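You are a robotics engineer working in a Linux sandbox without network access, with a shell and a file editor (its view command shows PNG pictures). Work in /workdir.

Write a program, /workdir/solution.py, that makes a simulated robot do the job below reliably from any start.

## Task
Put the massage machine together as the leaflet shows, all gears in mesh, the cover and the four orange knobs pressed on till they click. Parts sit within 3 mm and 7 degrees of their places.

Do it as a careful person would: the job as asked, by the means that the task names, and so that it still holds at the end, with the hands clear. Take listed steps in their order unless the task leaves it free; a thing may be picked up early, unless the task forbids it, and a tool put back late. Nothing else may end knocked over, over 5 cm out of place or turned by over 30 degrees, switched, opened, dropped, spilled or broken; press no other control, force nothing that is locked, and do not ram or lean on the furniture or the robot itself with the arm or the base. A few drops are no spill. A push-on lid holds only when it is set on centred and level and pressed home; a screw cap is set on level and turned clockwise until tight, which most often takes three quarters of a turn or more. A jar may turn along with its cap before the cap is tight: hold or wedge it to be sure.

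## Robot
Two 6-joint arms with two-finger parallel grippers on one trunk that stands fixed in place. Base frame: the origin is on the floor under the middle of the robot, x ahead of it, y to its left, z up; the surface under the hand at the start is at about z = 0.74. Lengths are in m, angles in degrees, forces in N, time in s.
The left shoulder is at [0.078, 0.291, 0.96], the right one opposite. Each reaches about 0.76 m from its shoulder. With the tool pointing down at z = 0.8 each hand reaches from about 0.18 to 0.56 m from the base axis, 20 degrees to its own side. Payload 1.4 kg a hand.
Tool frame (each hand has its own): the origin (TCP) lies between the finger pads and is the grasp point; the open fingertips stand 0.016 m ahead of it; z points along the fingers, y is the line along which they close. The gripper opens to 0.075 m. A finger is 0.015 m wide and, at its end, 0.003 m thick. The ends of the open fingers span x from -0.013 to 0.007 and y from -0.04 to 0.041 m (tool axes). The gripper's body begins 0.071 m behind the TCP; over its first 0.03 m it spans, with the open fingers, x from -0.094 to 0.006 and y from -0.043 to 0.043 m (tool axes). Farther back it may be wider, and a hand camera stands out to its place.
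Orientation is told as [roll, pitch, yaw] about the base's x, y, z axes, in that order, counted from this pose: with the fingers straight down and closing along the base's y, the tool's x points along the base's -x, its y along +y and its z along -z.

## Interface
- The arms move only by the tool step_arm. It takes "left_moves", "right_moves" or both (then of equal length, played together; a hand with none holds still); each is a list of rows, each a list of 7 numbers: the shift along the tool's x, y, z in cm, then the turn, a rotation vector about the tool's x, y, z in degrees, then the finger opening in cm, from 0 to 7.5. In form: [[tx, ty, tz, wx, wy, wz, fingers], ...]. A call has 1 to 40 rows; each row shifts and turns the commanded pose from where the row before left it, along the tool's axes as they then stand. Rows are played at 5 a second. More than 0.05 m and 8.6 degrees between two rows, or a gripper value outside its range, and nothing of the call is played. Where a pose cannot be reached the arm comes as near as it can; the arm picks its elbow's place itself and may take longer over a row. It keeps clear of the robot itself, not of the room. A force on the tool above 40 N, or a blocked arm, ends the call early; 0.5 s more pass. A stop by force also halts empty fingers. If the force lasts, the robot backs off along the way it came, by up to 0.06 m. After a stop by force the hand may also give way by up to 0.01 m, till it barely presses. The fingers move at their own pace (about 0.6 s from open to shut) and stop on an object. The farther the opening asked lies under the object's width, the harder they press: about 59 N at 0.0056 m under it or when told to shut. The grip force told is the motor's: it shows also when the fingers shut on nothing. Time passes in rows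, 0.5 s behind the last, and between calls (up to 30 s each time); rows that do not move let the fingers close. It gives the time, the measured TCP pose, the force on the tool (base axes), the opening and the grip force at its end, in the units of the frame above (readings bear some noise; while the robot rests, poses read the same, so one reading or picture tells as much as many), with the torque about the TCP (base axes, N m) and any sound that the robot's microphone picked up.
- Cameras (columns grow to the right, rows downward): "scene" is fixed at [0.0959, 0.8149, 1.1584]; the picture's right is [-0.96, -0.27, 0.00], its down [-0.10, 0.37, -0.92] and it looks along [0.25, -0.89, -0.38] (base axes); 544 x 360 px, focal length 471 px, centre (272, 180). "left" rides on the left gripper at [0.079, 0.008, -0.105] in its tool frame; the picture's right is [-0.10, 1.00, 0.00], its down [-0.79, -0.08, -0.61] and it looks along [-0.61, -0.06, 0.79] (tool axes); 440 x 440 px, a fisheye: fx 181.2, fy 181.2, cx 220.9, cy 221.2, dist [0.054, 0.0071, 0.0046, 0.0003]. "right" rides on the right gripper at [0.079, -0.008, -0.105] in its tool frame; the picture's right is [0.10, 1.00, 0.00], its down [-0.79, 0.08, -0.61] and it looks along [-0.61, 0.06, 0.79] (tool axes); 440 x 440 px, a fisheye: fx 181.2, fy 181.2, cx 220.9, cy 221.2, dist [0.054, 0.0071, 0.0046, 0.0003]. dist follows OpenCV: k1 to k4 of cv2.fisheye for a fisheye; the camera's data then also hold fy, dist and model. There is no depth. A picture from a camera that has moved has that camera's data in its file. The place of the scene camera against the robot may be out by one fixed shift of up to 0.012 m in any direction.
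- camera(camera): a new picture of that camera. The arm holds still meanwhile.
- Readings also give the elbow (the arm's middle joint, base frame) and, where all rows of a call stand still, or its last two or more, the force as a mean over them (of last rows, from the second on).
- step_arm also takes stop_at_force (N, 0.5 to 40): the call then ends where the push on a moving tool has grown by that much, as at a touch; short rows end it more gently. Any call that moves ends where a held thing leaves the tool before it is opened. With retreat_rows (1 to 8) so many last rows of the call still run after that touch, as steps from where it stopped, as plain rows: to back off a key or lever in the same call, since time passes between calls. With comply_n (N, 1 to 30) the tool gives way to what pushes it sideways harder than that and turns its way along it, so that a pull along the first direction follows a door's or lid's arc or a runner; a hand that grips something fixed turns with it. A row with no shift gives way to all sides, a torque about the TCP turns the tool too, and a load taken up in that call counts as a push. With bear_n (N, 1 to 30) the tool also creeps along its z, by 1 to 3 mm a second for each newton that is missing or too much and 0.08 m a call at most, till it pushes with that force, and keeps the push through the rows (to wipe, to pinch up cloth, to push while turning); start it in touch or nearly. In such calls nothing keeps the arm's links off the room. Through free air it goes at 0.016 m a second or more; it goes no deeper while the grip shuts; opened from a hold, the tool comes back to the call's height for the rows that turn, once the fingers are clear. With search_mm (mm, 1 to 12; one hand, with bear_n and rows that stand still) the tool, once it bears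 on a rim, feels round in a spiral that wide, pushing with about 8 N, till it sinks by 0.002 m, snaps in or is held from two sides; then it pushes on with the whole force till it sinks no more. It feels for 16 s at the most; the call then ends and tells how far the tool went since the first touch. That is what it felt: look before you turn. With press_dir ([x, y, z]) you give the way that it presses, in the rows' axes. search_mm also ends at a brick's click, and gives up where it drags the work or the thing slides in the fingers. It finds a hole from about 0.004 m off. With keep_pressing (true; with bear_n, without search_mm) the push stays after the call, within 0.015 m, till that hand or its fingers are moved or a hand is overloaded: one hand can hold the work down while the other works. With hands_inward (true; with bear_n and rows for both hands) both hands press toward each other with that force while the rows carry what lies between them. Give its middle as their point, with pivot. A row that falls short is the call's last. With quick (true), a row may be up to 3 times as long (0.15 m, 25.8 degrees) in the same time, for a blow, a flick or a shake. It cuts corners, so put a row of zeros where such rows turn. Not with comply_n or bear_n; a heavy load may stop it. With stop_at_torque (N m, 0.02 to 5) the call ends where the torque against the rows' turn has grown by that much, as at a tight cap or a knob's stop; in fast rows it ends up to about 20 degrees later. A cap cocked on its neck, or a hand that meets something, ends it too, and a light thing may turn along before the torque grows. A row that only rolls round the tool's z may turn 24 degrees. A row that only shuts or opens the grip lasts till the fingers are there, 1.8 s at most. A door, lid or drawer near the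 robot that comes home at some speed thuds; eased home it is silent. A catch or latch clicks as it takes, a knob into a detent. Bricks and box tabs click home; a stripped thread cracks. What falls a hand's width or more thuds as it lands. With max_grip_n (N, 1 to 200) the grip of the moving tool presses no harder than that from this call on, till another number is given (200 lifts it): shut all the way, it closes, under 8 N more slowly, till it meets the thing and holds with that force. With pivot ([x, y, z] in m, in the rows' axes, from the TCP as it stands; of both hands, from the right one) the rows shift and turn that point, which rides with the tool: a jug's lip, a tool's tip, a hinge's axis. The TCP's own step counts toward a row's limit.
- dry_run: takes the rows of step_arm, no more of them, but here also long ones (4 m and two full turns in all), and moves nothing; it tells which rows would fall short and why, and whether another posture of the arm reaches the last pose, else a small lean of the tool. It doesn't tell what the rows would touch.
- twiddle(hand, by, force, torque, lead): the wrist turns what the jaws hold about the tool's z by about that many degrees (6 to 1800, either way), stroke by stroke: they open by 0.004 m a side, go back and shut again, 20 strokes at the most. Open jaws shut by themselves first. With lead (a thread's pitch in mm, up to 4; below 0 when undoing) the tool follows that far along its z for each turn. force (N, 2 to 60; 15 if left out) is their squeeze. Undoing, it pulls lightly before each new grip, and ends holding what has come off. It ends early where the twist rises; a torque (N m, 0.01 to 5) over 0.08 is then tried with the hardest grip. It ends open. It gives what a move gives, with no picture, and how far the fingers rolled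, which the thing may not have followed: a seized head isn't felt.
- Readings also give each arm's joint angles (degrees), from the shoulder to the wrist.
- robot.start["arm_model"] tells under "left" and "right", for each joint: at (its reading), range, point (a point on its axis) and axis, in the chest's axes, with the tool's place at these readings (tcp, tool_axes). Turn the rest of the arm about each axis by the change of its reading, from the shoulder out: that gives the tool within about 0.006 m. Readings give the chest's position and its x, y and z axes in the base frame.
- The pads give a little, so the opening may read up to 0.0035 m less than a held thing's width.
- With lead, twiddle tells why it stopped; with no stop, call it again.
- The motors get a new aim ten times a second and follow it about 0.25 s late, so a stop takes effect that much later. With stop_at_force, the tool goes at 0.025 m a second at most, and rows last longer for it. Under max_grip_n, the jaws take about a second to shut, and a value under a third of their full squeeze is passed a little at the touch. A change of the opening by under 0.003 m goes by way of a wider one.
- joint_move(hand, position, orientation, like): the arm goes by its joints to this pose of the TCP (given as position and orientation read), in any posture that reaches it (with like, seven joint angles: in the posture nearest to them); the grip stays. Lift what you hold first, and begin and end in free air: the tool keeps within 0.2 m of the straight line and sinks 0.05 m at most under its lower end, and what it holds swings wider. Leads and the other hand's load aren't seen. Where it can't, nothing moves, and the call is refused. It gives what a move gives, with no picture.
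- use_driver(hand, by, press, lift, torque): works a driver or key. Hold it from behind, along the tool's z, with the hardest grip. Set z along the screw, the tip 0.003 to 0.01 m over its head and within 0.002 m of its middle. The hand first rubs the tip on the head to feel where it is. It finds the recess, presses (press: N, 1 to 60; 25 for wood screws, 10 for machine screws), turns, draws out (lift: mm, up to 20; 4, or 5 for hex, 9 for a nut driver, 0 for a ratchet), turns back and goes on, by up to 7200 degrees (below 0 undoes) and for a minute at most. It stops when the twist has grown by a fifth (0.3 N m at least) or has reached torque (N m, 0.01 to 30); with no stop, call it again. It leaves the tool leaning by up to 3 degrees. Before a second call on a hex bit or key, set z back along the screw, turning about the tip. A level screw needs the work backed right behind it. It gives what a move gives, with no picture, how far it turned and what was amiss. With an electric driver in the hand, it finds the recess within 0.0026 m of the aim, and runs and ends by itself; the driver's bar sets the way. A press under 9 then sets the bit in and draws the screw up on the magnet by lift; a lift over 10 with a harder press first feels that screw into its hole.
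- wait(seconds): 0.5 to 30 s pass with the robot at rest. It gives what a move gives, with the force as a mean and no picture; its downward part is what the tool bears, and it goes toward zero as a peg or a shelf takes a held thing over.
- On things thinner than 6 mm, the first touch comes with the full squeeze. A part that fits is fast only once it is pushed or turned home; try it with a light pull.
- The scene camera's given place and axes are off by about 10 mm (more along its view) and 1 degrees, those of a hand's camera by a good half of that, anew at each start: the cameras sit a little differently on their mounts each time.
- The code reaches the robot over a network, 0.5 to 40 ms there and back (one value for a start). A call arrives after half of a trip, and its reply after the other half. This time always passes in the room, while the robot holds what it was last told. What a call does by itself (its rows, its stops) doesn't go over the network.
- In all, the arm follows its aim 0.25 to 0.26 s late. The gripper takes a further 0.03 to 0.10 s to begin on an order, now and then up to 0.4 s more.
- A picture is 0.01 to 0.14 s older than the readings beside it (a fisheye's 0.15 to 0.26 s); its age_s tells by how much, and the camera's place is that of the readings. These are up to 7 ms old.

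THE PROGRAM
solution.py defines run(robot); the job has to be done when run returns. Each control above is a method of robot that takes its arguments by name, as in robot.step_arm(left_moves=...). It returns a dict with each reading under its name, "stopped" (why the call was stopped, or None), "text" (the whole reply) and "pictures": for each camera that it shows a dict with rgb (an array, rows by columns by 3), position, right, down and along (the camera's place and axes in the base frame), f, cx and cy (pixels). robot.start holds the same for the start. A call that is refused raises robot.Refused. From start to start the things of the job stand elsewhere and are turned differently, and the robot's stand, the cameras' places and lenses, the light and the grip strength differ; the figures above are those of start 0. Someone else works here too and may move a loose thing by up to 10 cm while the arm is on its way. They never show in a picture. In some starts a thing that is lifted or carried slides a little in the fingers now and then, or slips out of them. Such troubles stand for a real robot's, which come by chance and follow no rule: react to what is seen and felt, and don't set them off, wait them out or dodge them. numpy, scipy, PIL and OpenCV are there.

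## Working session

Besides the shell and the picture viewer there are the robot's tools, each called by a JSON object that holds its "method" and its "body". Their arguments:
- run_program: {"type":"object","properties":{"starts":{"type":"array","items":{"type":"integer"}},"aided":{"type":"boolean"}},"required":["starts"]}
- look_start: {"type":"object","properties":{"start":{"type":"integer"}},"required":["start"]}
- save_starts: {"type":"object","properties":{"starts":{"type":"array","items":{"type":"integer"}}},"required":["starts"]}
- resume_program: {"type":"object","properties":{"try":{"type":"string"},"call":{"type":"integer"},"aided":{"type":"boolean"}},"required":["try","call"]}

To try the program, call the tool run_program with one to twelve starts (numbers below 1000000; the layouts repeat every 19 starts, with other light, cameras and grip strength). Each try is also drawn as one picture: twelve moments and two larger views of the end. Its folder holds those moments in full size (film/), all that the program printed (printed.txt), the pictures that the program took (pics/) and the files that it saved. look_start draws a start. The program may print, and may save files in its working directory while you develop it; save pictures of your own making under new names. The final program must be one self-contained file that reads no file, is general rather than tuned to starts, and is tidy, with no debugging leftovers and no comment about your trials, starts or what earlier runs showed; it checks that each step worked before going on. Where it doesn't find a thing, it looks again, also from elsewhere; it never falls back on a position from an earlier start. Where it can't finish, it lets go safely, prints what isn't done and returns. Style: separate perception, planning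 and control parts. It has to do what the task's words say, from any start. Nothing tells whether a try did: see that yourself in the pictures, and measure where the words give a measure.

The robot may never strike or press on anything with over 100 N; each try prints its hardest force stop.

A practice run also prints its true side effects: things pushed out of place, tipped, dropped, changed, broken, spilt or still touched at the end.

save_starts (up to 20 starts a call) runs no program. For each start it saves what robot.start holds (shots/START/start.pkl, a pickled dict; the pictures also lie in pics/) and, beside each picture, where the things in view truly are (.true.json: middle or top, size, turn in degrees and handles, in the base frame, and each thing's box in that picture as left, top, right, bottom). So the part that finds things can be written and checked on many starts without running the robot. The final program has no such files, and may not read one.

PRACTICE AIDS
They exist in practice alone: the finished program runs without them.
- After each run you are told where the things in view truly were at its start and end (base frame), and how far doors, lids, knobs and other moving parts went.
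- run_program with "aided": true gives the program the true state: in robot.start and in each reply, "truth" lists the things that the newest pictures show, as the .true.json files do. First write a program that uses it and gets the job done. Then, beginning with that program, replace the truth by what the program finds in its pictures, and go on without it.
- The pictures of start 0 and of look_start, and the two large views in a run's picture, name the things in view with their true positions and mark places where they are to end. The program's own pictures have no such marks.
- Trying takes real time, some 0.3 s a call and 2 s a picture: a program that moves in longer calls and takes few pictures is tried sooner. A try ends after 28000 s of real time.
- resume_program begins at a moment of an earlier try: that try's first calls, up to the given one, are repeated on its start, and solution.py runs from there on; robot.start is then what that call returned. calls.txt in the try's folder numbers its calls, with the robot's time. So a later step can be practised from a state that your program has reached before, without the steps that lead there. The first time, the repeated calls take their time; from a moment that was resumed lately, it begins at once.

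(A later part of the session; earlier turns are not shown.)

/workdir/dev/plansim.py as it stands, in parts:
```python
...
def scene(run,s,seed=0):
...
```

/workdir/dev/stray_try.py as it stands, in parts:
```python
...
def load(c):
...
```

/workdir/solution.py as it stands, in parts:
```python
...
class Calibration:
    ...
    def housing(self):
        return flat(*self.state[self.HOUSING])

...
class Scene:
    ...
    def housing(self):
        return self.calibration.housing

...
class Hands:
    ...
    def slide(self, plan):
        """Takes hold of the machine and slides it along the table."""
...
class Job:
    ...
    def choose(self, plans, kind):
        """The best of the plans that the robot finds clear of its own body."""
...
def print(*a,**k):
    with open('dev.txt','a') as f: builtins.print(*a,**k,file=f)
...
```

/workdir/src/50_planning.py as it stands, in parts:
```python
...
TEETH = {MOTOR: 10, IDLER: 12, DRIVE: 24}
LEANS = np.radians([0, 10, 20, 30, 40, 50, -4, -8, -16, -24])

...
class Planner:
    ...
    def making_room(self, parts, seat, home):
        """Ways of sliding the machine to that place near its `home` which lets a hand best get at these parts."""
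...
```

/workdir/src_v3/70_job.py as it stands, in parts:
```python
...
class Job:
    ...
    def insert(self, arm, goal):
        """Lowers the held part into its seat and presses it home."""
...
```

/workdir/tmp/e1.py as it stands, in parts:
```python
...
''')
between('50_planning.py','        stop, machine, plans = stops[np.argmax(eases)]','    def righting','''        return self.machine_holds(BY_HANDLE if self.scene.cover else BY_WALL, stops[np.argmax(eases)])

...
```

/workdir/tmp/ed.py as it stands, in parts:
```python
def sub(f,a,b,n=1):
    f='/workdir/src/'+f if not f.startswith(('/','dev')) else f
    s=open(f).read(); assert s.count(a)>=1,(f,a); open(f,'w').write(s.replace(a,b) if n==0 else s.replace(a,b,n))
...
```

```bash
cd /workdir/tmp; python - <<'E'
from ed import *
sub('50_planning.py','-4, -8, -16, -24])','-4, -8, -16, -24, -32])')
E
cd ..; cat > dev/x29.py <<'E'
_fill=Job.fill
def fill(self,seat):
    n=len(self.scene.mounted);here=self.scene.housing
    if not hasattr(self,'when'):
        self.rng=np.random.default_rng(int(here[0,3]*10));self.when=self.rng.choice([7,10,12]) if here[0,3]>330 else -1
    if n==self.when and seat.part is None:
        self.when=-1
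        if self.home is None: self.home=here
        old=Planner.ease
        Planner.ease=lambda p,parts,s:(lambda d:0 if d<55 or not 330<p.scene.housing[0,3]<500 else 1+self.rng.random())(np.linalg.norm((p.scene.housing-here)[:2,3]))
        try: plans=self.planner.making_room([],seat,self.home)
        finally: Planner.ease=old
        if plans: self.hands.slide(self.choose(plans,seat.kind))
        else: print('no forced slide');self.when=12 if n<12 else -1
    _fill(self,seat)
Job.fill=fill
E
./build.sh dev/x29.py; python -c "import ast;ast.parse(open('solution.py').read())"
```

```text
(no output)
```

{"method": "run_program", "body": {"starts": [193,179,194,195,196,200,201,203]}}

```text
start 193: the program ran to its end; ended at 680 s after 421 calls; force stops 0; side effects: none; picture: runs/047_start193/film.png
truly, at the start (base frame, m): machine housing middle [0.312, 0.049, 0.765], turned -88.0 degrees; gear motor middle [0.435, 0.051, 0.76], turned -83.0 degrees; battery pack middle [0.544, -0.244, 0.757], turned -5.0 degrees; idler gear middle [0.474, 0.216, 0.75], turned -73.0 degrees; drive gear middle [0.463, 0.127, 0.761], turned -75.0 degrees; kneading disc middle [0.352, 0.252, 0.751], turned -90.0 degrees; idler gear middle [0.445, -0.233, 0.75], turned -77.0 degrees; drive gear middle [0.458, -0.144, 0.761], turned -114.0 degrees; kneading disc middle [0.225, 0.304, 0.751], turned -17.0 degrees; massage knob middle [0.537, 0.279, 0.753], turned -67.0 degrees; massage knob middle [0.179, 0.14, 0.753], turned 106.0 degrees; massage knob middle [0.206, 0.213, 0.753], turned 65.0 degrees; massage knob middle [0.188, -0.021, 0.753], turned 20.0 degrees; machine cover middle [0.267, -0.185, 0.752], turned 4.0 degrees; machine leaflet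 middle [0.642, 0.023, 0.873], turned -84.0 degrees
truly, at the end (base frame, m): machine housing middle [0.312, 0.048, 0.765], turned -87.0 degrees; kneading disc middle [0.309, 0.108, 0.809], turned -86.0 degrees; kneading disc middle [0.315, -0.012, 0.809], turned 9.0 degrees; massage knob middle [0.311, 0.08, 0.819], turned 146.0 degrees; massage knob middle [0.307, 0.137, 0.819], turned -28.0 degrees; massage knob middle [0.343, -0.007, 0.819], turned 67.0 degrees; massage knob middle [0.286, -0.016, 0.819], turned 70.0 degrees; machine cover middle [0.312, 0.048, 0.798], turned -88.0 degrees; green plug middle [0.409, -0.624, 0.748], turned 1.0 degrees; black plug middle [0.493, -0.626, 0.748], turned 1.0 degrees; yellow plug middle [0.579, -0.624, 0.748], turned 179.0 degrees

start 179: the program ran to its end; ended at 530 s after 359 calls; force stops 0; side effects: none; picture: runs/047_start179/film.png
truly, at the start (base frame, m): machine housing middle [0.311, -0.06, 0.765], turned -90.0 degrees; gear motor middle [0.472, -0.017, 0.76], turned -95.0 degrees; battery pack middle [0.503, -0.251, 0.757], turned 111.0 degrees; idler gear middle [0.443, 0.209, 0.75], turned -81.0 degrees; drive gear middle [0.458, 0.115, 0.761], turned -32.0 degrees; kneading disc middle [0.338, 0.125, 0.751], turned -90.0 degrees; idler gear middle [0.506, -0.322, 0.75], turned 123.0 degrees; drive gear middle [0.466, -0.174, 0.761], turned -91.0 degrees; kneading disc middle [0.227, 0.135, 0.751], turned -102.0 degrees; massage knob middle [0.238, 0.24, 0.753], turned -2.0 degrees; massage knob middle [0.19, -0.021, 0.753], turned 100.0 degrees; massage knob middle [0.281, -0.206, 0.753], turned -147.0 degrees; massage knob middle [0.21, -0.328, 0.753], turned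 80.0 degrees; machine cover middle [0.348, -0.371, 0.752], turned 73.0 degrees; machine leaflet middle [0.639, 0.045, 0.873], turned -95.0 degrees
truly, at the end (base frame, m): machine housing middle [0.311, -0.06, 0.765], turned -90.0 degrees; kneading disc middle [0.311, 0.0, 0.809], turned -91.0 degrees; kneading disc middle [0.31, -0.12, 0.809], turned -172.0 degrees; massage knob middle [0.282, -0.124, 0.819], turned 131.0 degrees; massage knob middle [0.31, -0.028, 0.819], turned -140.0 degrees; massage knob middle [0.311, 0.029, 0.819], turned 1.0 degrees; massage knob middle [0.339, -0.117, 0.819], turned 66.0 degrees; machine cover middle [0.311, -0.06, 0.798], turned 90.0 degrees; green plug middle [0.409, -0.724, 0.748], turned 1.0 degrees; black plug middle [0.493, -0.726, 0.748], turned 1.0 degrees

start 194: the program ran to its end; ended at 548 s after 372 calls; force stops 0; side effects: none; picture: runs/047_start194/film.png
truly, at the start (base frame, m): machine housing middle [0.409, 0.04, 0.765], turned -89.0 degrees; gear motor middle [0.568, -0.154, 0.76], turned 102.0 degrees; battery pack middle [0.632, -0.214, 0.757], turned -175.0 degrees; idler gear middle [0.41, 0.362, 0.75], turned 154.0 degrees; drive gear middle [0.535, 0.332, 0.761], turned -59.0 degrees; kneading disc middle [0.445, 0.218, 0.751], turned -90.0 degrees; idler gear middle [0.549, -0.1, 0.75], turned -175.0 degrees; drive gear middle [0.55, 0.007, 0.761], turned 110.0 degrees; kneading disc middle [0.33, 0.215, 0.751], turned -87.0 degrees; massage knob middle [0.55, 0.146, 0.753], turned -13.0 degrees; massage knob middle [0.274, 0.11, 0.753], turned 75.0 degrees; massage knob middle [0.282, 0.036, 0.753], turned 95.0 degrees; massage knob middle [0.284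, -0.049, 0.753], turned 77.0 degrees; machine cover middle [0.384, -0.227, 0.752], turned 83.0 degrees; green plug middle [0.509, -0.624, 0.748], turned 1.0 degrees; black plug middle [0.593, -0.626, 0.748], turned 1.0 degrees
truly, at the end (base frame, m): machine housing middle [0.402, 0.049, 0.765], turned -88.0 degrees; kneading disc middle [0.404, -0.011, 0.809], turned -170.0 degrees; kneading disc middle [0.401, 0.109, 0.809], turned 95.0 degrees; massage knob middle [0.432, -0.006, 0.819], turned 138.0 degrees; massage knob middle [0.398, 0.138, 0.819], turned 77.0 degrees; massage knob middle [0.403, 0.081, 0.819], turned 144.0 degrees; massage knob middle [0.376, -0.016, 0.819], turned -130.0 degrees; machine cover middle [0.402, 0.049, 0.798], turned 92.0 degrees; green plug middle [0.509, -0.624, 0.748], turned 1.0 degrees; black plug middle [0.593, -0.626, 0.748], turned 1.0 degrees

start 195: the program ran to its end; ended at 764 s after 513 calls; force stops 0; side effects: none; picture: runs/047_start195/film.png
truly, at the start (base frame, m): machine housing middle [0.345, 0.038, 0.765], turned -89.0 degrees; gear motor middle [0.556, 0.249, 0.76], turned 15.0 degrees; battery pack middle [0.552, -0.145, 0.757], turned -63.0 degrees; idler gear middle [0.492, 0.287, 0.75], turned -76.0 degrees; drive gear middle [0.49, 0.115, 0.761], turned -37.0 degrees; kneading disc middle [0.395, 0.31, 0.751], turned 100.0 degrees; idler gear middle [0.511, -0.234, 0.75], turned -158.0 degrees; drive gear middle [0.457, -0.121, 0.761], turned 1.0 degrees; kneading disc middle [0.264, 0.22, 0.751], turned -90.0 degrees; massage knob middle [0.22, 0.142, 0.753], turned 160.0 degrees; massage knob middle [0.262, 0.302, 0.753], turned -34.0 degrees; massage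 knob middle [0.231, 0.079, 0.753], turned -49.0 degrees; massage knob middle [0.382, 0.214, 0.753], turned -113.0 degrees; machine cover middle [0.351, -0.288, 0.752], turned -2.0 degrees; machine leaflet middle [0.699, 0.025, 0.873], turned -93.0 degrees
truly, at the end (base frame, m): machine housing middle [0.366, 0.037, 0.765], turned -91.0 degrees; kneading disc middle [0.365, -0.023, 0.809], turned 8.0 degrees; kneading disc middle [0.367, 0.098, 0.809], turned -91.0 degrees; massage knob middle [0.393, -0.019, 0.819], turned 146.0 degrees; massage knob middle [0.366, 0.07, 0.819], turned -154.0 degrees; massage knob middle [0.337, -0.027, 0.819], turned 162.0 degrees; massage knob middle [0.367, 0.127, 0.819], turned 156.0 degrees; machine cover middle [0.366, 0.037, 0.798], turned -91.0 degrees; green plug middle [0.459, -0.624, 0.748], turned 1.0 degrees; black plug middle [0.543, -0.626, 0.748], turned 1.0 degrees

start 196: the program ran to its end; ended at 650 s after 429 calls; force stops 0; side effects: none; picture: runs/047_start196/film.png
truly, at the start (base frame, m): machine housing middle [0.461, -0.01, 0.765], turned -90.0 degrees; gear motor middle [0.584, 0.042, 0.76], turned -81.0 degrees; battery pack middle [0.647, -0.002, 0.757], turned -110.0 degrees; idler gear middle [0.548, 0.138, 0.75], turned 16.0 degrees; drive gear middle [0.631, 0.133, 0.761], turned -99.0 degrees; kneading disc middle [0.53, 0.233, 0.751], turned 8.0 degrees; idler gear middle [0.607, -0.247, 0.75], turned -40.0 degrees; drive gear middle [0.6, -0.08, 0.761], turned -90.0 degrees; kneading disc middle [0.378, 0.179, 0.751], turned -93.0 degrees; massage knob middle [0.393, 0.257, 0.753], turned -176.0 degrees; massage knob middle [0.345, 0.018, 0.753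], turned -24.0 degrees; massage knob middle [0.637, -0.186, 0.753], turned -41.0 degrees; massage knob middle [0.324, -0.108, 0.753], turned -160.0 degrees; machine cover middle [0.434, -0.29, 0.752], turned -20.0 degrees
truly, at the end (base frame, m): machine housing middle [0.454, -0.014, 0.765], turned -89.0 degrees; kneading disc middle [0.454, -0.074, 0.809], turned 11.0 degrees; kneading disc middle [0.452, 0.046, 0.809], turned -86.0 degrees; massage knob middle [0.454, 0.018, 0.819], turned 110.0 degrees; massage knob middle [0.426, -0.079, 0.819], turned -169.0 degrees; massage knob middle [0.482, -0.068, 0.819], turned -22.0 degrees; massage knob middle [0.45, 0.075, 0.819], turned -98.0 degrees; machine cover middle [0.454, -0.014, 0.798], turned -90.0 degrees; green plug middle [0.559, -0.674, 0.748], turned 1.0 degrees

start 200: the program ran to its end; ended at 599 s after 398 calls; force stops 0; side effects: none; picture: runs/047_start200/film.png
truly, at the start (base frame, m): machine housing middle [0.411, -0.01, 0.765], turned -90.0 degrees; gear motor middle [0.553, 0.002, 0.76], turned -104.0 degrees; battery pack middle [0.541, -0.241, 0.757], turned -22.0 degrees; idler gear middle [0.434, 0.274, 0.75], turned 170.0 degrees; drive gear middle [0.591, 0.273, 0.761], turned 75.0 degrees; kneading disc middle [0.431, 0.179, 0.751], turned -94.0 degrees; idler gear middle [0.49, -0.171, 0.75], turned 59.0 degrees; drive gear middle [0.596, -0.086, 0.761], turned -72.0 degrees; kneading disc middle [0.312, 0.213, 0.751], turned -172.0 degrees; massage knob middle [0.593, 0.197, 0.753], turned 128.0 degrees; massage knob middle [0.296, 0.06, 0.753], turned 34.0 degrees; massage knob middle [0.292, -0.043, 0.753], turned 85.0 degrees;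 massage knob middle [0.281, -0.118, 0.753], turned 74.0 degrees; machine cover middle [0.347, -0.296, 0.752], turned 174.0 degrees
truly, at the end (base frame, m): machine housing middle [0.424, -0.009, 0.765], turned -88.0 degrees; kneading disc middle [0.422, 0.051, 0.809], turned -87.0 degrees; kneading disc middle [0.426, -0.07, 0.809], turned -173.0 degrees; massage knob middle [0.455, -0.066, 0.819], turned -159.0 degrees; massage knob middle [0.423, 0.023, 0.819], turned -84.0 degrees; massage knob middle [0.398, -0.073, 0.819], turned 52.0 degrees; massage knob middle [0.42, 0.08, 0.819], turned 136.0 degrees; machine cover middle [0.424, -0.009, 0.798], turned 92.0 degrees; green plug middle [0.509, -0.674, 0.748], turned 1.0 degrees

start 201: the program ran to its end; ended at 603 s after 390 calls; force stops 0; side effects: none; picture: runs/047_start201/film.png
truly, at the start (base frame, m): machine housing middle [0.454, -0.046, 0.765], turned -90.0 degrees; gear motor middle [0.588, -0.023, 0.76], turned -39.0 degrees; battery pack middle [0.723, -0.332, 0.757], turned 137.0 degrees; idler gear middle [0.59, 0.192, 0.75], turned -105.0 degrees; drive gear middle [0.615, 0.108, 0.761], turned -29.0 degrees; kneading disc middle [0.479, 0.175, 0.751], turned -101.0 degrees; idler gear middle [0.619, -0.3, 0.75], turned -91.0 degrees; drive gear middle [0.635, -0.114, 0.761], turned -78.0 degrees; kneading disc middle [0.37, 0.125, 0.751], turned -90.0 degrees; massage knob middle [0.33, 0.018, 0.753], turned 69.0 degrees; massage knob middle [0.317, -0.058, 0.753], turned 122.0 degrees; massage knob middle [0.372, 0.201, 0.753], turned 88.0 degrees; massage knob middle [0.335, -0.13, 0.753], turned 145.0 degrees; machine cover middle [0.46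, -0.278, 0.752], turned 9.0 degrees
truly, at the end (base frame, m): machine housing middle [0.457, -0.055, 0.765], turned -90.0 degrees; kneading disc middle [0.457, -0.115, 0.809], turned -174.0 degrees; kneading disc middle [0.456, 0.005, 0.809], turned -90.0 degrees; massage knob middle [0.486, -0.112, 0.819], turned 94.0 degrees; massage knob middle [0.456, -0.023, 0.819], turned -147.0 degrees; massage knob middle [0.456, 0.034, 0.819], turned -4.0 degrees; massage knob middle [0.429, -0.118, 0.819], turned 158.0 degrees; machine cover middle [0.457, -0.055, 0.798], turned -90.0 degrees

start 203: the program ran to its end; ended at 593 s after 398 calls; force stops 0; side effects: none; picture: runs/047_start203/film.png
truly, at the start (base frame, m): machine housing middle [0.361, -0.01, 0.765], turned -90.0 degrees; gear motor middle [0.545, 0.192, 0.76], turned 43.0 degrees; battery pack middle [0.494, -0.338, 0.757], turned -88.0 degrees; idler gear middle [0.498, -0.071, 0.75], turned 83.0 degrees; drive gear middle [0.509, 0.093, 0.761], turned -95.0 degrees; kneading disc middle [0.42, 0.329, 0.751], turned 179.0 degrees; idler gear middle [0.595, -0.289, 0.75], turned 113.0 degrees; drive gear middle [0.508, -0.163, 0.761], turned -35.0 degrees; kneading disc middle [0.257, 0.177, 0.751], turned -89.0 degrees; massage knob middle [0.339, 0.301, 0.753], turned -147.0 degrees; massage knob middle [0.382, 0.15, 0.753], turned -13.0 degrees; massage knob middle [0.226, -0.018, 0.753], turned -35.0 degrees; massage knob middle [0.248, -0.086, 0.753], turned 96.0 degrees; machine cover middle [0.324, -0.217, 0.752], turned -2.0 degrees; machine leaflet middle [0.697, 0.056, 0.873], turned -89.0 degrees
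truly, at the end (base frame, m): machine housing middle [0.398, -0.011, 0.765], turned -90.0 degrees; kneading disc middle [0.398, 0.05, 0.809], turned 92.0 degrees; kneading disc middle [0.399, -0.072, 0.809], turned -172.0 degrees; massage knob middle [0.397, 0.078, 0.819], turned 121.0 degrees; massage knob middle [0.371, -0.076, 0.819], turned -42.0 degrees; massage knob middle [0.399, 0.021, 0.819], turned -34.0 degrees; massage knob middle [0.427, -0.068, 0.819], turned 35.0 degrees; machine cover middle [0.398, -0.011, 0.798], turned -90.0 degrees; green plug middle [0.459, -0.674, 0.748], turned 1.0 degrees; black plug middle [0.543, -0.676, 0.748], turned 1.0 degrees
```

```bash
cd /workdir; python dev/sum.py 47; grep -H -E "SLIDE|slid:|no forced" runs/047*/dev.txt | sed 's/runs.047_//;s/.dev.txt//'; grep -n -A14 "PICK knob.*via" runs/047_start193/dev.txt | cut -c1-200 | head -60
```

```text
179:  batR0w:b? motR0:b? idlR0:b? idlL10:b? knoL0*:lg driL0:b? driR0:b? covR0:nn!b disR0:b? disR0:b? knoR0:bp! knoR0:!b knoL0:bp! knoR-8:gbp! houR0*: houR0*:
193:  batR0w:<#39{'stopped': 'stopped in row 8 (right hand): the held thing left the to> [a part slipped out of the right hand.] batR20:b? motL0:b? idlL10:b? idlR0:b? knoR-4*:lg knoR0*:lg driL0:b? driR0:b? covR10:nn!b disL0:b? disL-8:b? knoL0:bp! knoL0:bwp! knoL10:bp! knoL-8:lg!b houL0*: houL0*:
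194:  batR30*: batR0w:b? motR20:b? idlL0:b? idlR20:b? driL10:b? driL30:gb? covR10:nn!b disL0:nnbn? disL10:b? knoL0:!b knoL0:!b knoL10:bp! houL10*: knoL0:!b houL10*: houL0*: houL0*:
195:  batR0:bwbwbwbwbwbw [the battery does not go in.]nb batR10:bwbwbw? motL0:b? idlL0:bw? idlR0:b? knoL20*: driL0:b? driR0:b? covR0:nn!b disL0:b? disL0:b? knoL0:bp! knoL0:bp! knoL0:bp! houL10*: knoL10:<Trying.> knoR-4:lgbp! houL0*: houL0*: houL0*:
196:  batL50w*:g batL10w:bwbwbwb? motL30:gb? idlL10:b? idlR20:b? driR30:gb? driL30:b? covR10:nn!b disL0:b? disL20:b? knoL10:bp! knoL0:bp! knoR0:bp! houR10*: knoR30:!b houR10*: houL10*: houR0*:
200:  batR0w:b? motR30: [the motor was not gripped.]l motR30: [the motor was not gripped.] motL30:b? idlL0:b? idlR0:b? driL20:b? driR20:b? covR0:nn!b houR10*: disL0:b? disL20:b? knoL10:bp! knoL0:!b knoR10:bp!l knoL30:bp! houL10*: houL0*: houR0*:
201:  batR50*:g batR30w:bn? motR30:gb?l idlL20:b? idlR20:b? driR30:b? driL30:hb? covR10:nn!b disL10:b? disL30:b? knoR10:bp! knoL10:bp! knoR10:bwp! houR10*: knoR10:!b houR10*: houR10*: houR0*:
203:  batR0w:b? motL20:b? idlR20:b? idlR10:gbw? driR10:b? driL10:gbw? covR0:nn!b houR0*: disL10:b? disR20:b? knoR10:!b knoL10:!b knoR10:bp! knoR20:!b houR10*: houL10*: houR0*:
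start194:SLIDE by [-15.6  78.5] at (0, -38) from [413.6  40.2] -89.2
start194:  #333 slid: off stop [ 5.   4.6  0.   0.   0.  -2.2]
start194:SLIDE by [ 11.1 -73.4] at (0, -38) from [402.5 113.6] -91.6
start194:  #365 slid: off stop [-9.6 -5.9  0.   0.   0.   1.1]
start195:SLIDE by [ 58.  -15.5] at (0, -38) from [343.9  42.3] -89.2
start195:  #454 slid: off stop [ -0.2 -12.5   0.    0.    0.   -2.8]
start195:SLIDE by [-45.4  15.2] at (0, 38) from [389.4  27.2] -92.0
start195:  #506 slid: off stop [ 1.1 17.2  0.   0.   0.  -1.5]
start196:SLIDE by [-44.4 -66.5] at (0, -38) from [456.4  -6.2] -89.9
start196:  #380 slid: off stop [-6.9  6.8  0.   0.   0.   2.3]
start196:SLIDE by [37.9 59.7] at (0, -38) from [418.4 -65.9] -87.9
start196:  #412 slid: off stop [ 3.8 -7.8  0.   0.   0.   0.5]
start200:SLIDE by [58.  15.5] at (0, -38) from [402.1 -13.7] -90.4
start200:  #229 slid: off stop [  2.8 -12.4   0.    0.    0.    0.6]
start200:SLIDE by [-45.9 -12.1] at (0, -38) from [448.   -1.6] -89.7
start200:  #390 slid: off stop [2.1 8.  0.  0.  0.  2.1]
start201:SLIDE by [ 15.6 -78.5] at (0, 38) from [447.3 -52.5] -90.8
start201:  #352 slid: off stop [-4.1  1.4  0.   0.   0.  -0.6]
start201:SLIDE by [-17.   73.8] at (0, 38) from [ 464.2 -126.3] -91.5
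start201:  #383 slid: off stop [6.9 1.4 0.  0.  0.  0.5]
start203:SLIDE by [ 42.4 -42.4] at (0, -38) from [397.7  -5.5] -89.7
start203:  #210 slid: off stop [-0.2 -3.6  0.   0.   0.   1.1]
start203:SLIDE by [-38.8  41.5] at (0, 38) from [436.5 -47. ] -88.6
start203:  #359 slid: off stop [3.3 6.9 0.  0.  0.  0. ]
91:#168 t310 PICK knob right lean -4 heading 0 width 28.6 cost 4.8 via table
92-  #171 loose False [174.7 145.4] 0 true-est None
93-  #171 trim [0.  1.2 2.6] -> [0.  1.2 2.6] [-0.2 -0.2  0.1] n 0
94-  #172 trim [-0.2  0.3 -0. ] -> [-0.2  0.3 -0. ] [-0.1 -0.1  0. ] n 0
95-  #172 at grasp [0.2 0.3] z -0.0
96-  #174 gripped False w27.2 [-1.1 -0.  22.1]
97-  #184 tNone dry_run {} {'left hand would fall short': "row 4, 5, 6, 7, 8, 9 (row 4: the arm would meet the robot's body; short by 0.019 m and 0.0 degrees; another posture of the arm reaches the la
98-  #185 tNone dry_run {} {'left hand would fall short': "row 3, 4, 5, 6, 7, 8, 9 (row 3: the arm would meet the robot's body; short by 0.009 m and 0.0 degrees; another posture of the arm reaches the
99-  #188 loose True [186.3 -13.9] 0 true-est None
100:#188 t349 PICK knob right lean 0 heading -0 width 28.6 cost 7.1 via table
101-  #191 loose False [186.3 -13.9] 0 true-est None
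102-  #191 trim [-1.2 -1.1 -1.1] -> [-1.2 -1.1 -1.1] [0.1 0.2 0.2] n 0
103-  #193 trim [-1.4 -2.5 -2.2] -> [-0.1 -0.4 -3.7] [-0.1  0.   0.1] n 1
104-  #193 at grasp [ 0.1 -0.5] z -3.7
105-  #195 gripped False w27.4 [-3.1 -0.  21.8]
106-  votes [ 60.   13.  -63.4 -90.1 -70.2  -9.5]
107-  #207 loose True [458.  137.1] 15 true-est None
108-#207 t379 PICK drive gear left lean 0 heading -75 width 22 cost 0.3 
109-  votes [  81.6   13.9  -89.  -122.3  -96.2   -8. ]
110-  #209 loose True [458.1 137. ] 15 true-est None
111-  #209 trim [-1.4  0.7  0.7] -> [-1.4  0.7  0.7] [-0.1 -0.2 -0.1] n 0
112-  #210 trim [-0.8  0.6 -1.9] -> [-0.8  0.6 -1.9] [ 0.2  0.1 -0. ] n 0
113-  #210 at grasp [ 0.7 -0.5] z -1.9
114-  votes [ 103.4    1.5 -113.9 -148.8 -117.3   -4.1]
```

```bash
cd /workdir; python - <<'E'
import pickle,numpy as np,sys
sys.path.insert(0,'dev')
L,N=pickle.load(open('runs/047_start203/log.pkl','rb'))
last=None
for n in N:
    h=n['housing'][:2,3]
    if last is None or np.linalg.norm(h-last)>5: print(n['call'],n['hand'],h.round(1),'tool',n['tool'][:3,3].round(),n['load'] and n['load'][0],n['seen'])
    last=h
E
sed -n 1,40p runs/047_start203/dev.txt | cut -c1-220; grep -n -B3 -A22 "Trying" runs/047_start195/dev.txt | cut -c1-220 | tail -45
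```

```text
1 left [368.4 -16.9] tool [336. 113. 998.] None True
2 right [372.1 -13.3] tool [ 353. -178.  965.] None True
18 right [396.2  -4.4] tool [407. -60. 931.] None True
210 right [436.5 -47.7] tool [401. -49. 860.] None True
359 right [404.6  -8.7] tool [439.  -7. 859.] None True
  votes [ 14.   -5.7 -16.2 -15.  -12.1  -3.8]
  votes [ 24.2  -6.5 -27.2 -25.9 -19.4  -4.8]
  votes [  6.3   3.8  -8.9 -14.2 -14.2  -4.5]
  votes [ 22.8   4.  -22.9 -29.  -28.    0.4]
stock [('bat', 499, -339), ('mot', 552, 192), ('idl', 505, -71), ('idl', 603, -290), ('dri', 515, -163), ('dri', 517, 94), ('cov', 330, -216), ('dis', 265, 178), ('dis', 427, 330), ('kno', 348, 301), ('kno', 388, 151), (
  #31 loose True [ 499.9 -339. ] -88 true-est None
#31 t80 PICK battery right lean 0 heading 2 width 52 cost 0.0 
  #33 loose True [ 500.  -338.7] -88 true-est None
  #34 trim [-1.1 -1.7  2.3] -> [-1.2  0.1 -0.7] [-0.3  0.2  0.2] n 1
  #35 trim [ 1.2 -0.5  0.4] -> [ 1.2 -0.5  0.4] [-0.2 -0.2 -0.3] n 0
  #35 at grasp [-1.1 -0.6] z 0.4
  #37 gripped True w51.5 [ 1.5 -0.5 32.9]
  #40 look est [-0.7 -3.  47.2 -0.8 -0.1  0.2] true None F [-1.6 -1.1  1.1] w51.5
  #40 held est [-0.7 -2.7 45.7  0.1 -0.1  0.3] true None F [-1.6 -1.1  1.1] w51.5
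  #43 look est [ 1.3  0.2 16.6 -0.2 -0.3 -0. ] true None F [-0.7  0.   1.1] w51.5
  #43 held est [ 1.2  0.7 16.4  1.4 -0.3  0.1] true None F [-0.7  0.   1.1] w51.5
  #46 trim [ 0.3 -1.1 -0. ] -> [-0.7 -0.3 -3.9] [ 0.1 -1.3  0.9] n 3
  #48 bear6 est [ 0.3 -0.6  0.6  1.1 -0.3 -1. ] true  F [-3.8 -3.5  0.4] w51.5
  #49 look est [-0.1 -0.2  0.8  1.1 -0.3 -1. ] true None F [-3.8 -3.5  0.4] w51.5
  #49 home? battery [-0.1 -0.1 -0.3  0.1 -0.  -0.7] true None
DONE battery [-0.   0.   0.5  0.1  0.  -0.6] true None
  #56 loose True [552.7 191.8] 7 true-est None
#56 t113 PICK motor left lean 20 heading 9 width 14 cost 1.5 
  #58 loose True [553.2 192. ] 7 true-est None
  #58 trim [-0.1  0.9  2.8] -> [-0.1  0.9  2.8] [-0.1  0.1  0. ] n 0
  #59 trim [-1.   1.1  0.1] -> [-1.   1.1  0.1] [-0.  -0.1  0. ] n 0
  #59 at grasp [0.8 1.2] z 0.1
  #61 gripped True w12.6 [11.2 -0.  47.7]
  #64 look est [-2.   2.3 50.2  0.1  0.2  0.7] true None F [ 1.  -0.3  1.6] w12.6
  #64 held est [-1.8  2.2 49.9  0.1  0.1  0.6] true None F [ 1.  -0.3  1.6] w12.6
  #67 look est [-3.  -1.7 12.7  0.   0.6  0. ] true None F [0.6 0.3 1.3] w12.6
  #67 held est [-2.8 -1.4 13.   0.   0.2 -0. ] true None F [0.6 0.3 1.3] w12.6
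  #70 trim [-1.4  2.7 -3.5] -> [-0.5  0.3 -7.3] [ 0.4 -0.6  0.7] n 3
  #72 bear6 est [ 0.5  0.7 -0.4 -0.2 -0.9 -0.8] true  F [-3.7  3.1  1.2] w12.6
  #73 look est [ 0.4  0.2 -0.2 -0.2 -0.9 -0.9] true None F [-3.7  3.1  1.2] w12.6
  #73 home? motor [-0.1 -0.  -0.2  0.1 -0.  -1.4] true None
DONE motor [-0.1 -0.2 -0.2 -0.   0.  -1.1] true None
  #80 loose True [ 600.7 -290.8] 23 true-est None
#80 t144 PICK idler right lean 20 heading 39 width 16 cost 2.2 
  #82 loose True [ 601.3 -290.8] 23 true-est None
65-#119 t202 PICK battery right lean 10 heading -63 width 22 cost 3.2 
66-  #121 loose True [ 551.6 -140.4] -65 true-est None
67-  #121 trim [-1.4 -0.6 -1.2] -> [-1.4 -0.6 -1.2] [-0.1  0.1 -1.4] n 0
68-  #123 trim [ 0.   0.2 -2.4] -> [ 0.   0.2 -2.4] [-0.1  0.1  0. ] n 0
69-  #123 at grasp [0.6 0.1] z -2.4
70-  #125 gripped True w21.3 [ 2.1 -1.3 29.8]
71-  #128 look est [ 0.9  0.6 53.6 -0.3  0.3 -0.5] true None F [0.3 0.7 1.6] w21.3
72-  #128 held est [ 0.7  0.5 53.  -0.2 -0.3 -0.6] true None F [0.3 0.7 1.6] w21.3
73-  #131 look est [ 2.5 -0.6 14.2  0.4  0.7 -0.2] true None F [-0.7 -1.5  1.2] w21.3
74-  #131 held est [ 2.3 -0.6 14.2  0.5  0.1 -0.4] true None F [-0.7 -1.5  1.2] w21.3
75-  #134 trim [-0.5 -2.3 -2.3] -> [-0.2  0.4 -4.3] [-0.2 -0.7 -0.4] n 3
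76-  #136 bear6 est [-0.4 -0.2 11.5  0.1 -0.7  0.5] true  F [2.6 3.3 1. ] w21.3
77-  #138 bear6w est [-1.1 -0.1 11.3  0.1 -0.8 -0. ] true  F [ 0.1  0.1 -0.2] w21.3
78-  #139 look est [-1.6 -0.4 10.9  0.1 -0.8  0. ] true None F [ 0.1  0.1 -0.2] w21.3
79-  #139 home? battery [ 0.1  0.1 12.3 -0.  -0.3 -0.3] true None
80-  #143 look est [ 0.3  0.2 15.7  0.1 -0.  -0. ] true None F [ 0.  -2.3  0.6] w21.3
81-  #143 held est [ 0.2  0.3 15.6  0.1 -0.2 -0.2] true None F [ 0.  -2.3  0.6] w21.3
82-  #143 trim [ 0.2 -0.  -0.9] -> [ 0.2 -0.  -0.9] [-0.1 -0.2  0.2] n 0
--
304-  #457 loose True [213.4 146.5] 0 true-est None
305-#457 t674 PICK knob left lean 10 heading -90 width 28.6 cost 1.6 
306-  #458 t674.8 step_arm {} {'left hand out of reach, approached as far as the arm can': "row 3 (row 3: the arm would meet the robot's body; short by 0.008 m and 0.0 degrees)"}
307:Trying again, because the left hand was stopped: out of reach.
308-  #465 loose True [214.2 146.8] 0 true-est None
309-#465 t689 PICK knob right lean -4 heading -0 width 28.6 cost 3.5 
310-  #468 loose False [214.2 146.8] 0 true-est None
311-  #468 trim [0.  0.7 5.5] -> [0.  0.7 5.5] [-0.2 -0.1  0.1] n 0
312-  #470 trim [0.7 1.1 0.1] -> [0.7 1.1 0.1] [-0.3 -0.1  0.1] n 0
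313-  #470 at grasp [-0.7  1. ] z 0.1
314-  #472 gripped False w27.5 [ 0.4 -0.1 22.1]
315-  #475 look est [ 0.4  1.3 37.8  0.  -0.2 -0.2] true None F [-0.8  0.3 -0.6] w27.5
316-  #475 held est [ 0.5  0.2 39.2  0.  -0.2 -0.2] true None F [-0.8  0.3 -0.6] w27.5
317-  #475 disc turn 96.4 -> 96.4 true-est None
318-  #478 look est [ 1.7 -1.8 11.  -0.2 -0.1  0. ] true None F [ 0.9 -0.4  1.7] w27.5
319-  #478 held est [ 1.7 -1.8 11.1 -0.2 -0.1  0. ] true None F [ 0.9 -0.4  1.7] w27.5
320-  #478 disc turn 96.4 -> 97.0 true-est None
321-  #480 trim [-1.9 -1.9 -1.9] -> [ 0.4  0.  -6.1] [-0.3 -0.3  0.4] n 2
322-  #482 bear6 est [-0.6  0.9  0.1  0.5 -0.4 -0.4] true  F [5.  2.2 1.2] w27.5
323-  #483 look est [-0.9  0.2 -0.3  0.4 -0.3 -0.4] true None F [5.  2.2 1.2] w27.5
324-  #483 home? knob [-0.4  0.6  0.4 -0.1 -0.1  0. ] true None
325-PRESS 10
326-  #487 trim [0.1 0.1 2.7] -> [0.1 0.1 2.7] [ 0.1  0.1 -0. ] n 0
327-  #488 t722.0 step_arm {'bear_n': 10} {'heard': 'snap'}
328-#492 t729 PICK housing left lean 0 heading -2 width 21 cost 5.0 via table
329-SLIDE by [-45.4  15.2] at (0, 38) from [389.4  27.2] -92.0
```

```bash
cd /workdir; sed -n 6,112p runs/047_start195/dev.txt | cut -c1-170 | grep -v "look est\|trim"; cat src/67_insertion.py
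```

```text
  votes [ 13.9   1.1 -10.6 -21.  -15.4  -2.3]
  votes [ 22.1  -2.7 -26.1 -40.7 -30.9  -1.5]
stock [('bat', 559, -145), ('mot', 555, 255), ('idl', 510, -230), ('idl', 491, 293), ('dri', 489, 120), ('dri', 455, -116), ('cov', 349, -285), ('dis', 263, 224), ('dis',
  #31 loose True [ 551.4 -141. ] -62 true-est None
#31 t79 PICK battery right lean 0 heading 118 width 22 cost 2.4 
  #33 loose True [ 551.7 -140.1] -63 true-est None
  #35 at grasp [ 0.3 -1.2] z 0.9
  #37 gripped True w21.3 [-0.9  0.5 33.7]
  #40 held est [-1.1  1.5 53.7 -0.4 -0.1  0.2] true None F [-1.3 -2.4  1.1] w21.3
  #43 held est [ 1.4  0.3 13.7 -0.5 -0.2 -0.1] true None F [-0.1  0.1  1. ] w21.3
  #48 bear6 est [ 3.2 -2.3 10.2 -0.7 -0.1  0.6] true  F [-0.9 -1.6  1. ] w21.3
  #50 bear6w est [ 3.1 -2.4 10.6 -0.6 -0.1  0.2] true  F [ 1.6  3.2 -0.5] w21.3
  #51 home? battery [ 0.1 -0.6  5.7  0.2  0.2 -3.3] true None
  #55 held est [-5.2  3.1 16.5  0.4  0.7 -0.1] true None F [-2.1 -3.6  0.8] w21.3
  #59 bear6 est [-3.7  2.  10.4  0.   0.3  0.2] true  F [ 1.4  0.  -0.1] w21.3
  #61 bear6w est [-3.7  2.3 10.2  0.3  0.4 -0. ] true  F [0.1 0.  0.4] w21.3
  #62 home? battery [-0.4  0.2 15.1 -0.1 -0.1  3.8] true None
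  #66 held est [ 2.9  0.3 15.9 -0.   0.2  0.2] true None F [-0.7  2.   1. ] w21.3
  #68 bear6 est [ 4.8 -0.6 10.2  0.1  0.2  0.2] true  F [-0.8 -1.6  0. ] w21.3
  #70 bear6w est [ 5.1  0.4 10.3  0.6  0.1 -0.4] true  F [-0.1  0.6  0.4] w21.3
  #71 home? battery [ 0.1 -0.2  2.1  0.1  0.  -1.7] true None
  #75 held est [-4.   2.3 16.5 -0.  -0.1 -0.2] true None F [-3.9 -5.   0.3] w21.3
  #80 bear6 est [-4.6  0.1 10.6 -0.3  0.1 -0.4] true  F [ 1.8  2.7 -0.4] w21.3
  #82 bear6w est [-5.   0.3 10.4 -0.1  0.2 -0.8] true  F [ 0.5  1.8 -0.4] w21.3
  #83 home? battery [ 0.1  0.3 -1.7 -0.2  0.2 -1.2] true None
  #87 held est [ 1.1  1.1 18.8  0.2  0.5  0.3] true None F [-0.6 -0.4  2.3] w21.3
  #92 bear6 est [ 3.7  0.8 10.5 -0.1  0.5 -0.1] true  F [-0.5 -0.4 -0.5] w21.3
  #94 bear6w est [ 4.4  1.7 10.2  0.4  0.3 -0.9] true  F [0.  1.  0.8] w21.3
  #95 home? battery [-0.1  0.2  4.  -0.1  0.2 -0.1] true None
  #99 held est [-3.6  2.5 16.2  0.1  0.2 -0.1] true None F [-2.5 -4.4 -0.1] w21.3
  #104 bear6 est [-3.4  0.  10.3 -0.1  0.  -0. ] true  F [0.5 0.7 0.3] w21.3
  #106 bear6w est [-3.8  0.3 10.3  0.2  0.4 -0.6] true  F [-2.4 -3.9  0.4] w21.3
  #107 home? battery [-0.4  0.1 15.5  0.  -0.  -0.2] true None
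Trying again, because the battery does not go in.
  #111 look(no machine) est [185.  248.6  22.   -0.1   0.   25.9] true None F [ 5.6  2.1 -0.9] w21.3
  #111 held est [185.2 248.5  21.    0.   -0.4  25.7] true None F [ 5.6  2.1 -0.9] w21.3
  #114 bear3 est [185.8 248.9  -8.   -0.2  -0.1  26.1] true  F [ 6.4  2.3 -0.8] w21.3
  #119 loose True [ 551.5 -140.4] -64 true-est None
#119 t202 PICK battery right lean 10 heading -63 width 22 cost 3.2 
  #121 loose True [ 551.6 -140.4] -65 true-est None
  #123 at grasp [0.6 0.1] z -2.4
  #125 gripped True w21.3 [ 2.1 -1.3 29.8]
  #128 held est [ 0.7  0.5 53.  -0.2 -0.3 -0.6] true None F [0.3 0.7 1.6] w21.3
  #131 held est [ 2.3 -0.6 14.2  0.5  0.1 -0.4] true None F [-0.7 -1.5  1.2] w21.3
  #136 bear6 est [-0.4 -0.2 11.5  0.1 -0.7  0.5] true  F [2.6 3.3 1. ] w21.3
  #138 bear6w est [-1.1 -0.1 11.3  0.1 -0.8 -0. ] true  F [ 0.1  0.1 -0.2] w21.3
  #139 home? battery [ 0.1  0.1 12.3 -0.  -0.3 -0.3] true None
  #143 held est [ 0.2  0.3 15.6  0.1 -0.2 -0.2] true None F [ 0.  -2.3  0.6] w21.3
  #145 bear6 est [ 1.8 -0.8 11.3  0.2 -0.  -0.2] true  F [ 0.4 -0.2  0.2] w21.3
  #147 bear6w est [ 0.8 -1.1 11.2  0.1 -0.5 -0.5] true  F [-0.1 -0.3  0.6] w21.3
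  #148 home? battery [-0.1  0.3 10.  -0.1 -0.2 -1.5] true None
  #152 held est [ 1.1 -0.9 14.1  0.2 -0.   0.2] true None F [-0.7 -0.8  1.6] w21.3
  #155 bear6 est [ 0.8  1.1 11.6 -0.3 -0.1  0.2] true  F [-4.  -3.7  1.3] w21.3
  #157 bear6w est [-0.9  0.7  0.3 -0.1 -0.6 -2. ] true  F [-0.8 -1.9  0.4] w21.3
  #158 home? battery [-0.1  0.   1.7 -0.   0.2  0.6] true None
DONE battery [ 0.1 -0.3  0.7  0.1 -0.2  1.2] true None
  #165 loose True [553.5 253.6] 16 true-est None
#165 t271 PICK motor left lean 0 heading -104 width 14 cost 0.3 
  #167 loose True [553.8 253. ] 16 true-est None
  #170 at grasp [-0.1  0.3] z 1.3
  #172 gripped True w12.5 [ 0.5 -0.1 48.4]
  #175 held est [ 1.8 -2.8 51.1  0.9 -0.1 -0. ] true None F [0.1 0.8 0.5] w12.5
  #178 held est [-0.1 -0.3 16.4  0.3 -0.1  0.1] true None F [ 0.1 -0.4  1.1] w12.5
  #180 bear6 est [-0.2  0.3  0.2  0.2 -0.   0.1] true  F [-1.5  0.8 -0.2] w12.5
  #181 home? motor [-0.  -0.   0.1 -0.2  0.2  0.2] true None
DONE motor [ 0.1  0.3  1.1 -0.2  0.2 -0.6] true None
  #187 loose True [490.2 292. ] 14 true-est None
#187 t297 PICK idler left lean 0 heading 14 width 16 cost 1.0 
# ----------------------------------------------------------------------------
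# Control: putting a held part into its seat
# ----------------------------------------------------------------------------
LOOKOUTS = ((0, 0, 0), (55, 0, 35), (30, 90, 45), (30, -90, 45), (0, 0, 70))  # ahead of and beside a seat, higher
TRIES = (0, 0, 2, -2, 3.5, -3.5)  # offsets along the line of sight, where a picture tells least


class Insertion:
    def __init__(self, hands, plan):
        self.hands, self.scene, self.planner = hands, hands.scene, hands.planner
        self.plan, self.part, self.kind = plan, plan.part, plan.part.kind
        self.arm, self.clicks = hands.arms[plan.hand], hands.rig.clicks
        self.turn = 0  # which of the turns that look alike the part goes in with
        self.leeway = 1.3 if self.kind is KNOB else 2.2  # a part that is felt to stand higher may have missed its seat

    @property
    def goal(self):
        return alike(self.kind, self.plan.seat.goal())[self.turn]

    @property
    def clicked(self):
        return self.hands.rig.clicks > self.clicks

    def held(self):
        """The held part's place in the housing."""
        return inv(self.scene.housing) @ self.arm.tool @ self.part.place

    def offset(self):
        return (self.held() - self.goal)[:3, 3]

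    def tool_over(self, height, aside=(0, 0)):
        return self.scene.housing @ shift(*aside, height) @ self.goal @ inv(self.part.place)

    def look(self, search=False):
        """Looks at the machine and at the held part. Returns whether each was seen."""
        picture, seen = self.hands.look(self.arm, search)
        held = self.scene.see_held(picture, self.arm)
        if self.kind is KNOB and seen:
            self.scene.see_disc_turn(picture.without(self.part.hulls(self.arm.tool)), self.plan.seat.mate.part)
        return seen, held

    def hover(self, ahead=0, beside=0, higher=0):
        """Brings the held part over its seat, or near it."""
        goals = [self.scene.housing @ goal for goal in alike(self.kind, self.plan.seat.goal())]
        self.turn = self.planner.best_turn(self.plan, self.part.place, goals)
        if self.turn is None:
            raise Trouble(f"the {self.kind.name} cannot be put in as it is held")
        tool = self.tool_over(max(self.scene.machine_height() + 10 - self.goal[2, 3], DEPTH[self.kind] + 20))
        tool = pose(at=rot_z(yaw_of(tool)) @ (-ahead, beside, higher)) @ tool
        self.hands.travel(self.arm, self.planner.within_reach(self.arm.hand, tool))

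    def carry(self):
        """Brings the held part over its seat, with a look at the machine on the way."""
        for lookout in LOOKOUTS[self.kind is COVER:]:
            self.hover(*lookout)
            if self.look(search=True)[0]:
                if np.linalg.norm(self.offset()[:2]) > 10:
                    self.hover()
                return
        raise Lost("the machine was not seen")

    def line_up(self, height, aside=(0, 0)):
        """Brings the held part level and straight over its goal."""
        for _ in range(3):
            self.arm.straight(self.tool_over(height, aside))
            if not self.look()[1] and self.kind is COVER:
                raise Trouble("the cover is not seen in the fingers")
            miss = change(shift(*aside, height) @ self.goal, self.held())
            if np.linalg.norm(miss[:2]) < 7 and np.linalg.norm(miss[3:]) < (3 if self.kind is COVER else 7) * DEG:
                self.arm.trim(self.tool_over(height, aside), 0.7)
                return
        raise Trouble(f"the {self.kind.name} does not come over its seat")

    def wiggle(self, force):
        """Presses while the held part is led round a small circle and turned to and fro."""
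        foot = pose(at=(self.arm.tool @ self.part.place)[:3, 3])
        radius, turn = (2.5 if self.kind is KNOB else 4), {IDLER: 6, DRIVE: 4, DISC: 5}.get(self.kind, 1.5) * DEG
        moves = [flat(radius * np.cos(a), radius * np.sin(a), turn * np.sin(a / 2), 0)
                 for a in np.linspace(0, 4 * np.pi, 15)]
        self.arm.bear(force, 20, [foot @ move @ inv(foot) for move in moves + [np.eye(4)]])

    def seen_in_seat(self):
        """The part's place against its goal in a new picture, or None."""
        place = self.scene.see_in_seat(self.hands.look(self.arm)[0], self.kind, self.goal)
        return None if place is None else inv(self.goal) @ place

    def is_down(self):
        """Whether the held part has gone all the way down, by what is felt and seen."""
        seen, felt = self.seen_in_seat(), self.offset()[2]
        if seen is None:
            return felt < self.leeway
        return seen[2, 3] < 4 and felt < (self.leeway if self.kind is KNOB else 6)

    def lower(self):
        """Lowers the held part into its seat."""
        depth, drift = DEPTH[self.kind], np.zeros(2)
        if self.kind is COVER:
            self.line_up(31)
        for attempt, distance in enumerate(TRIES):
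            if attempt or self.offset()[2] > depth + 26:
                self.arm.straight(self.tool_over(depth + 18))
            if attempt and self.kind is KNOB:
                self.look()
            aside = distance * unit((inv(self.scene.housing) @ self.arm.tool)[:2, 0])
            self.line_up(depth + 5, aside + drift)
            self.arm.bear(6)
            touch = self.offset()
            if touch[2] > self.leeway and not self.clicked:
                self.wiggle(6)
            for force in (14, 28):
                if self.kind is COVER and not self.clicked and self.offset()[2] < depth - 2:
                    self.arm.bear(force, 12)
            if self.clicked or (self.kind is not COVER and self.is_down()):
                return
            drift = np.clip(drift - 0.6 * (touch[:2] - aside), -2.5, 2.5)
            self.hands.rise(self.arm, depth + 4 - self.offset()[2])
        raise Trouble(f"the {self.kind.name} does not go in")

    def press(self, force):
        """Presses on the released part with the shut fingertips, so that it can follow its seat."""
        arm = self.arm
        arm.grip(0)
        top = apply(self.scene.housing @ self.goal, (0, 0, self.kind.solid.height + (5 if self.kind is KNOB else 14)))
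        tip = (np.clip(-40 * arm.tool[2, 0], -4, 4), 0, 16)
        over = pose(arm.tool[:3, :3], top - arm.tool[:3, :3] @ tip)
        arm.straight(over)
        arm.trim(over, 1.5)
        arm.bear(force, 12)
        self.hands.rise(arm, 20)

    def is_home(self):
        """Whether the released part has clicked or, if it has no catch, has stayed down. Notes how it is turned."""
        if self.kind in (COVER, KNOB):
            return self.clicked
        seen = self.seen_in_seat()
        if seen is not None:
            self.part.place = self.goal @ pose(rot_z(yaw_of(seen)))
        return seen is None or seen[2, 3] < 4.5

    def release(self):
        """Lets go of the part in its seat, and presses it home if it needs that."""
        seat = self.plan.seat
        self.part.place, seat.part = self.goal, self.part
        self.scene.mounted.append(self.part)
        seat.done = self.is_home()
        for force in (10, 18, 28):
            if not seat.done:
                with contextlib.suppress(Trouble):
                    self.press(force)
                seat.done = self.is_home()
        if not seat.done and self.seen_in_seat() is None:
            self.scene.mounted.remove(self.part)
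            seat.part = None
            raise Lost(f"the {self.kind.name} has left its seat")

    def run(self):
        self.carry()
        try:
            self.lower()
            self.hands.let_go(self.plan)
        except Slipped:
            self.hands.let_go(self.plan)
            if self.seen_in_seat() is None:
                raise
        self.release()
```

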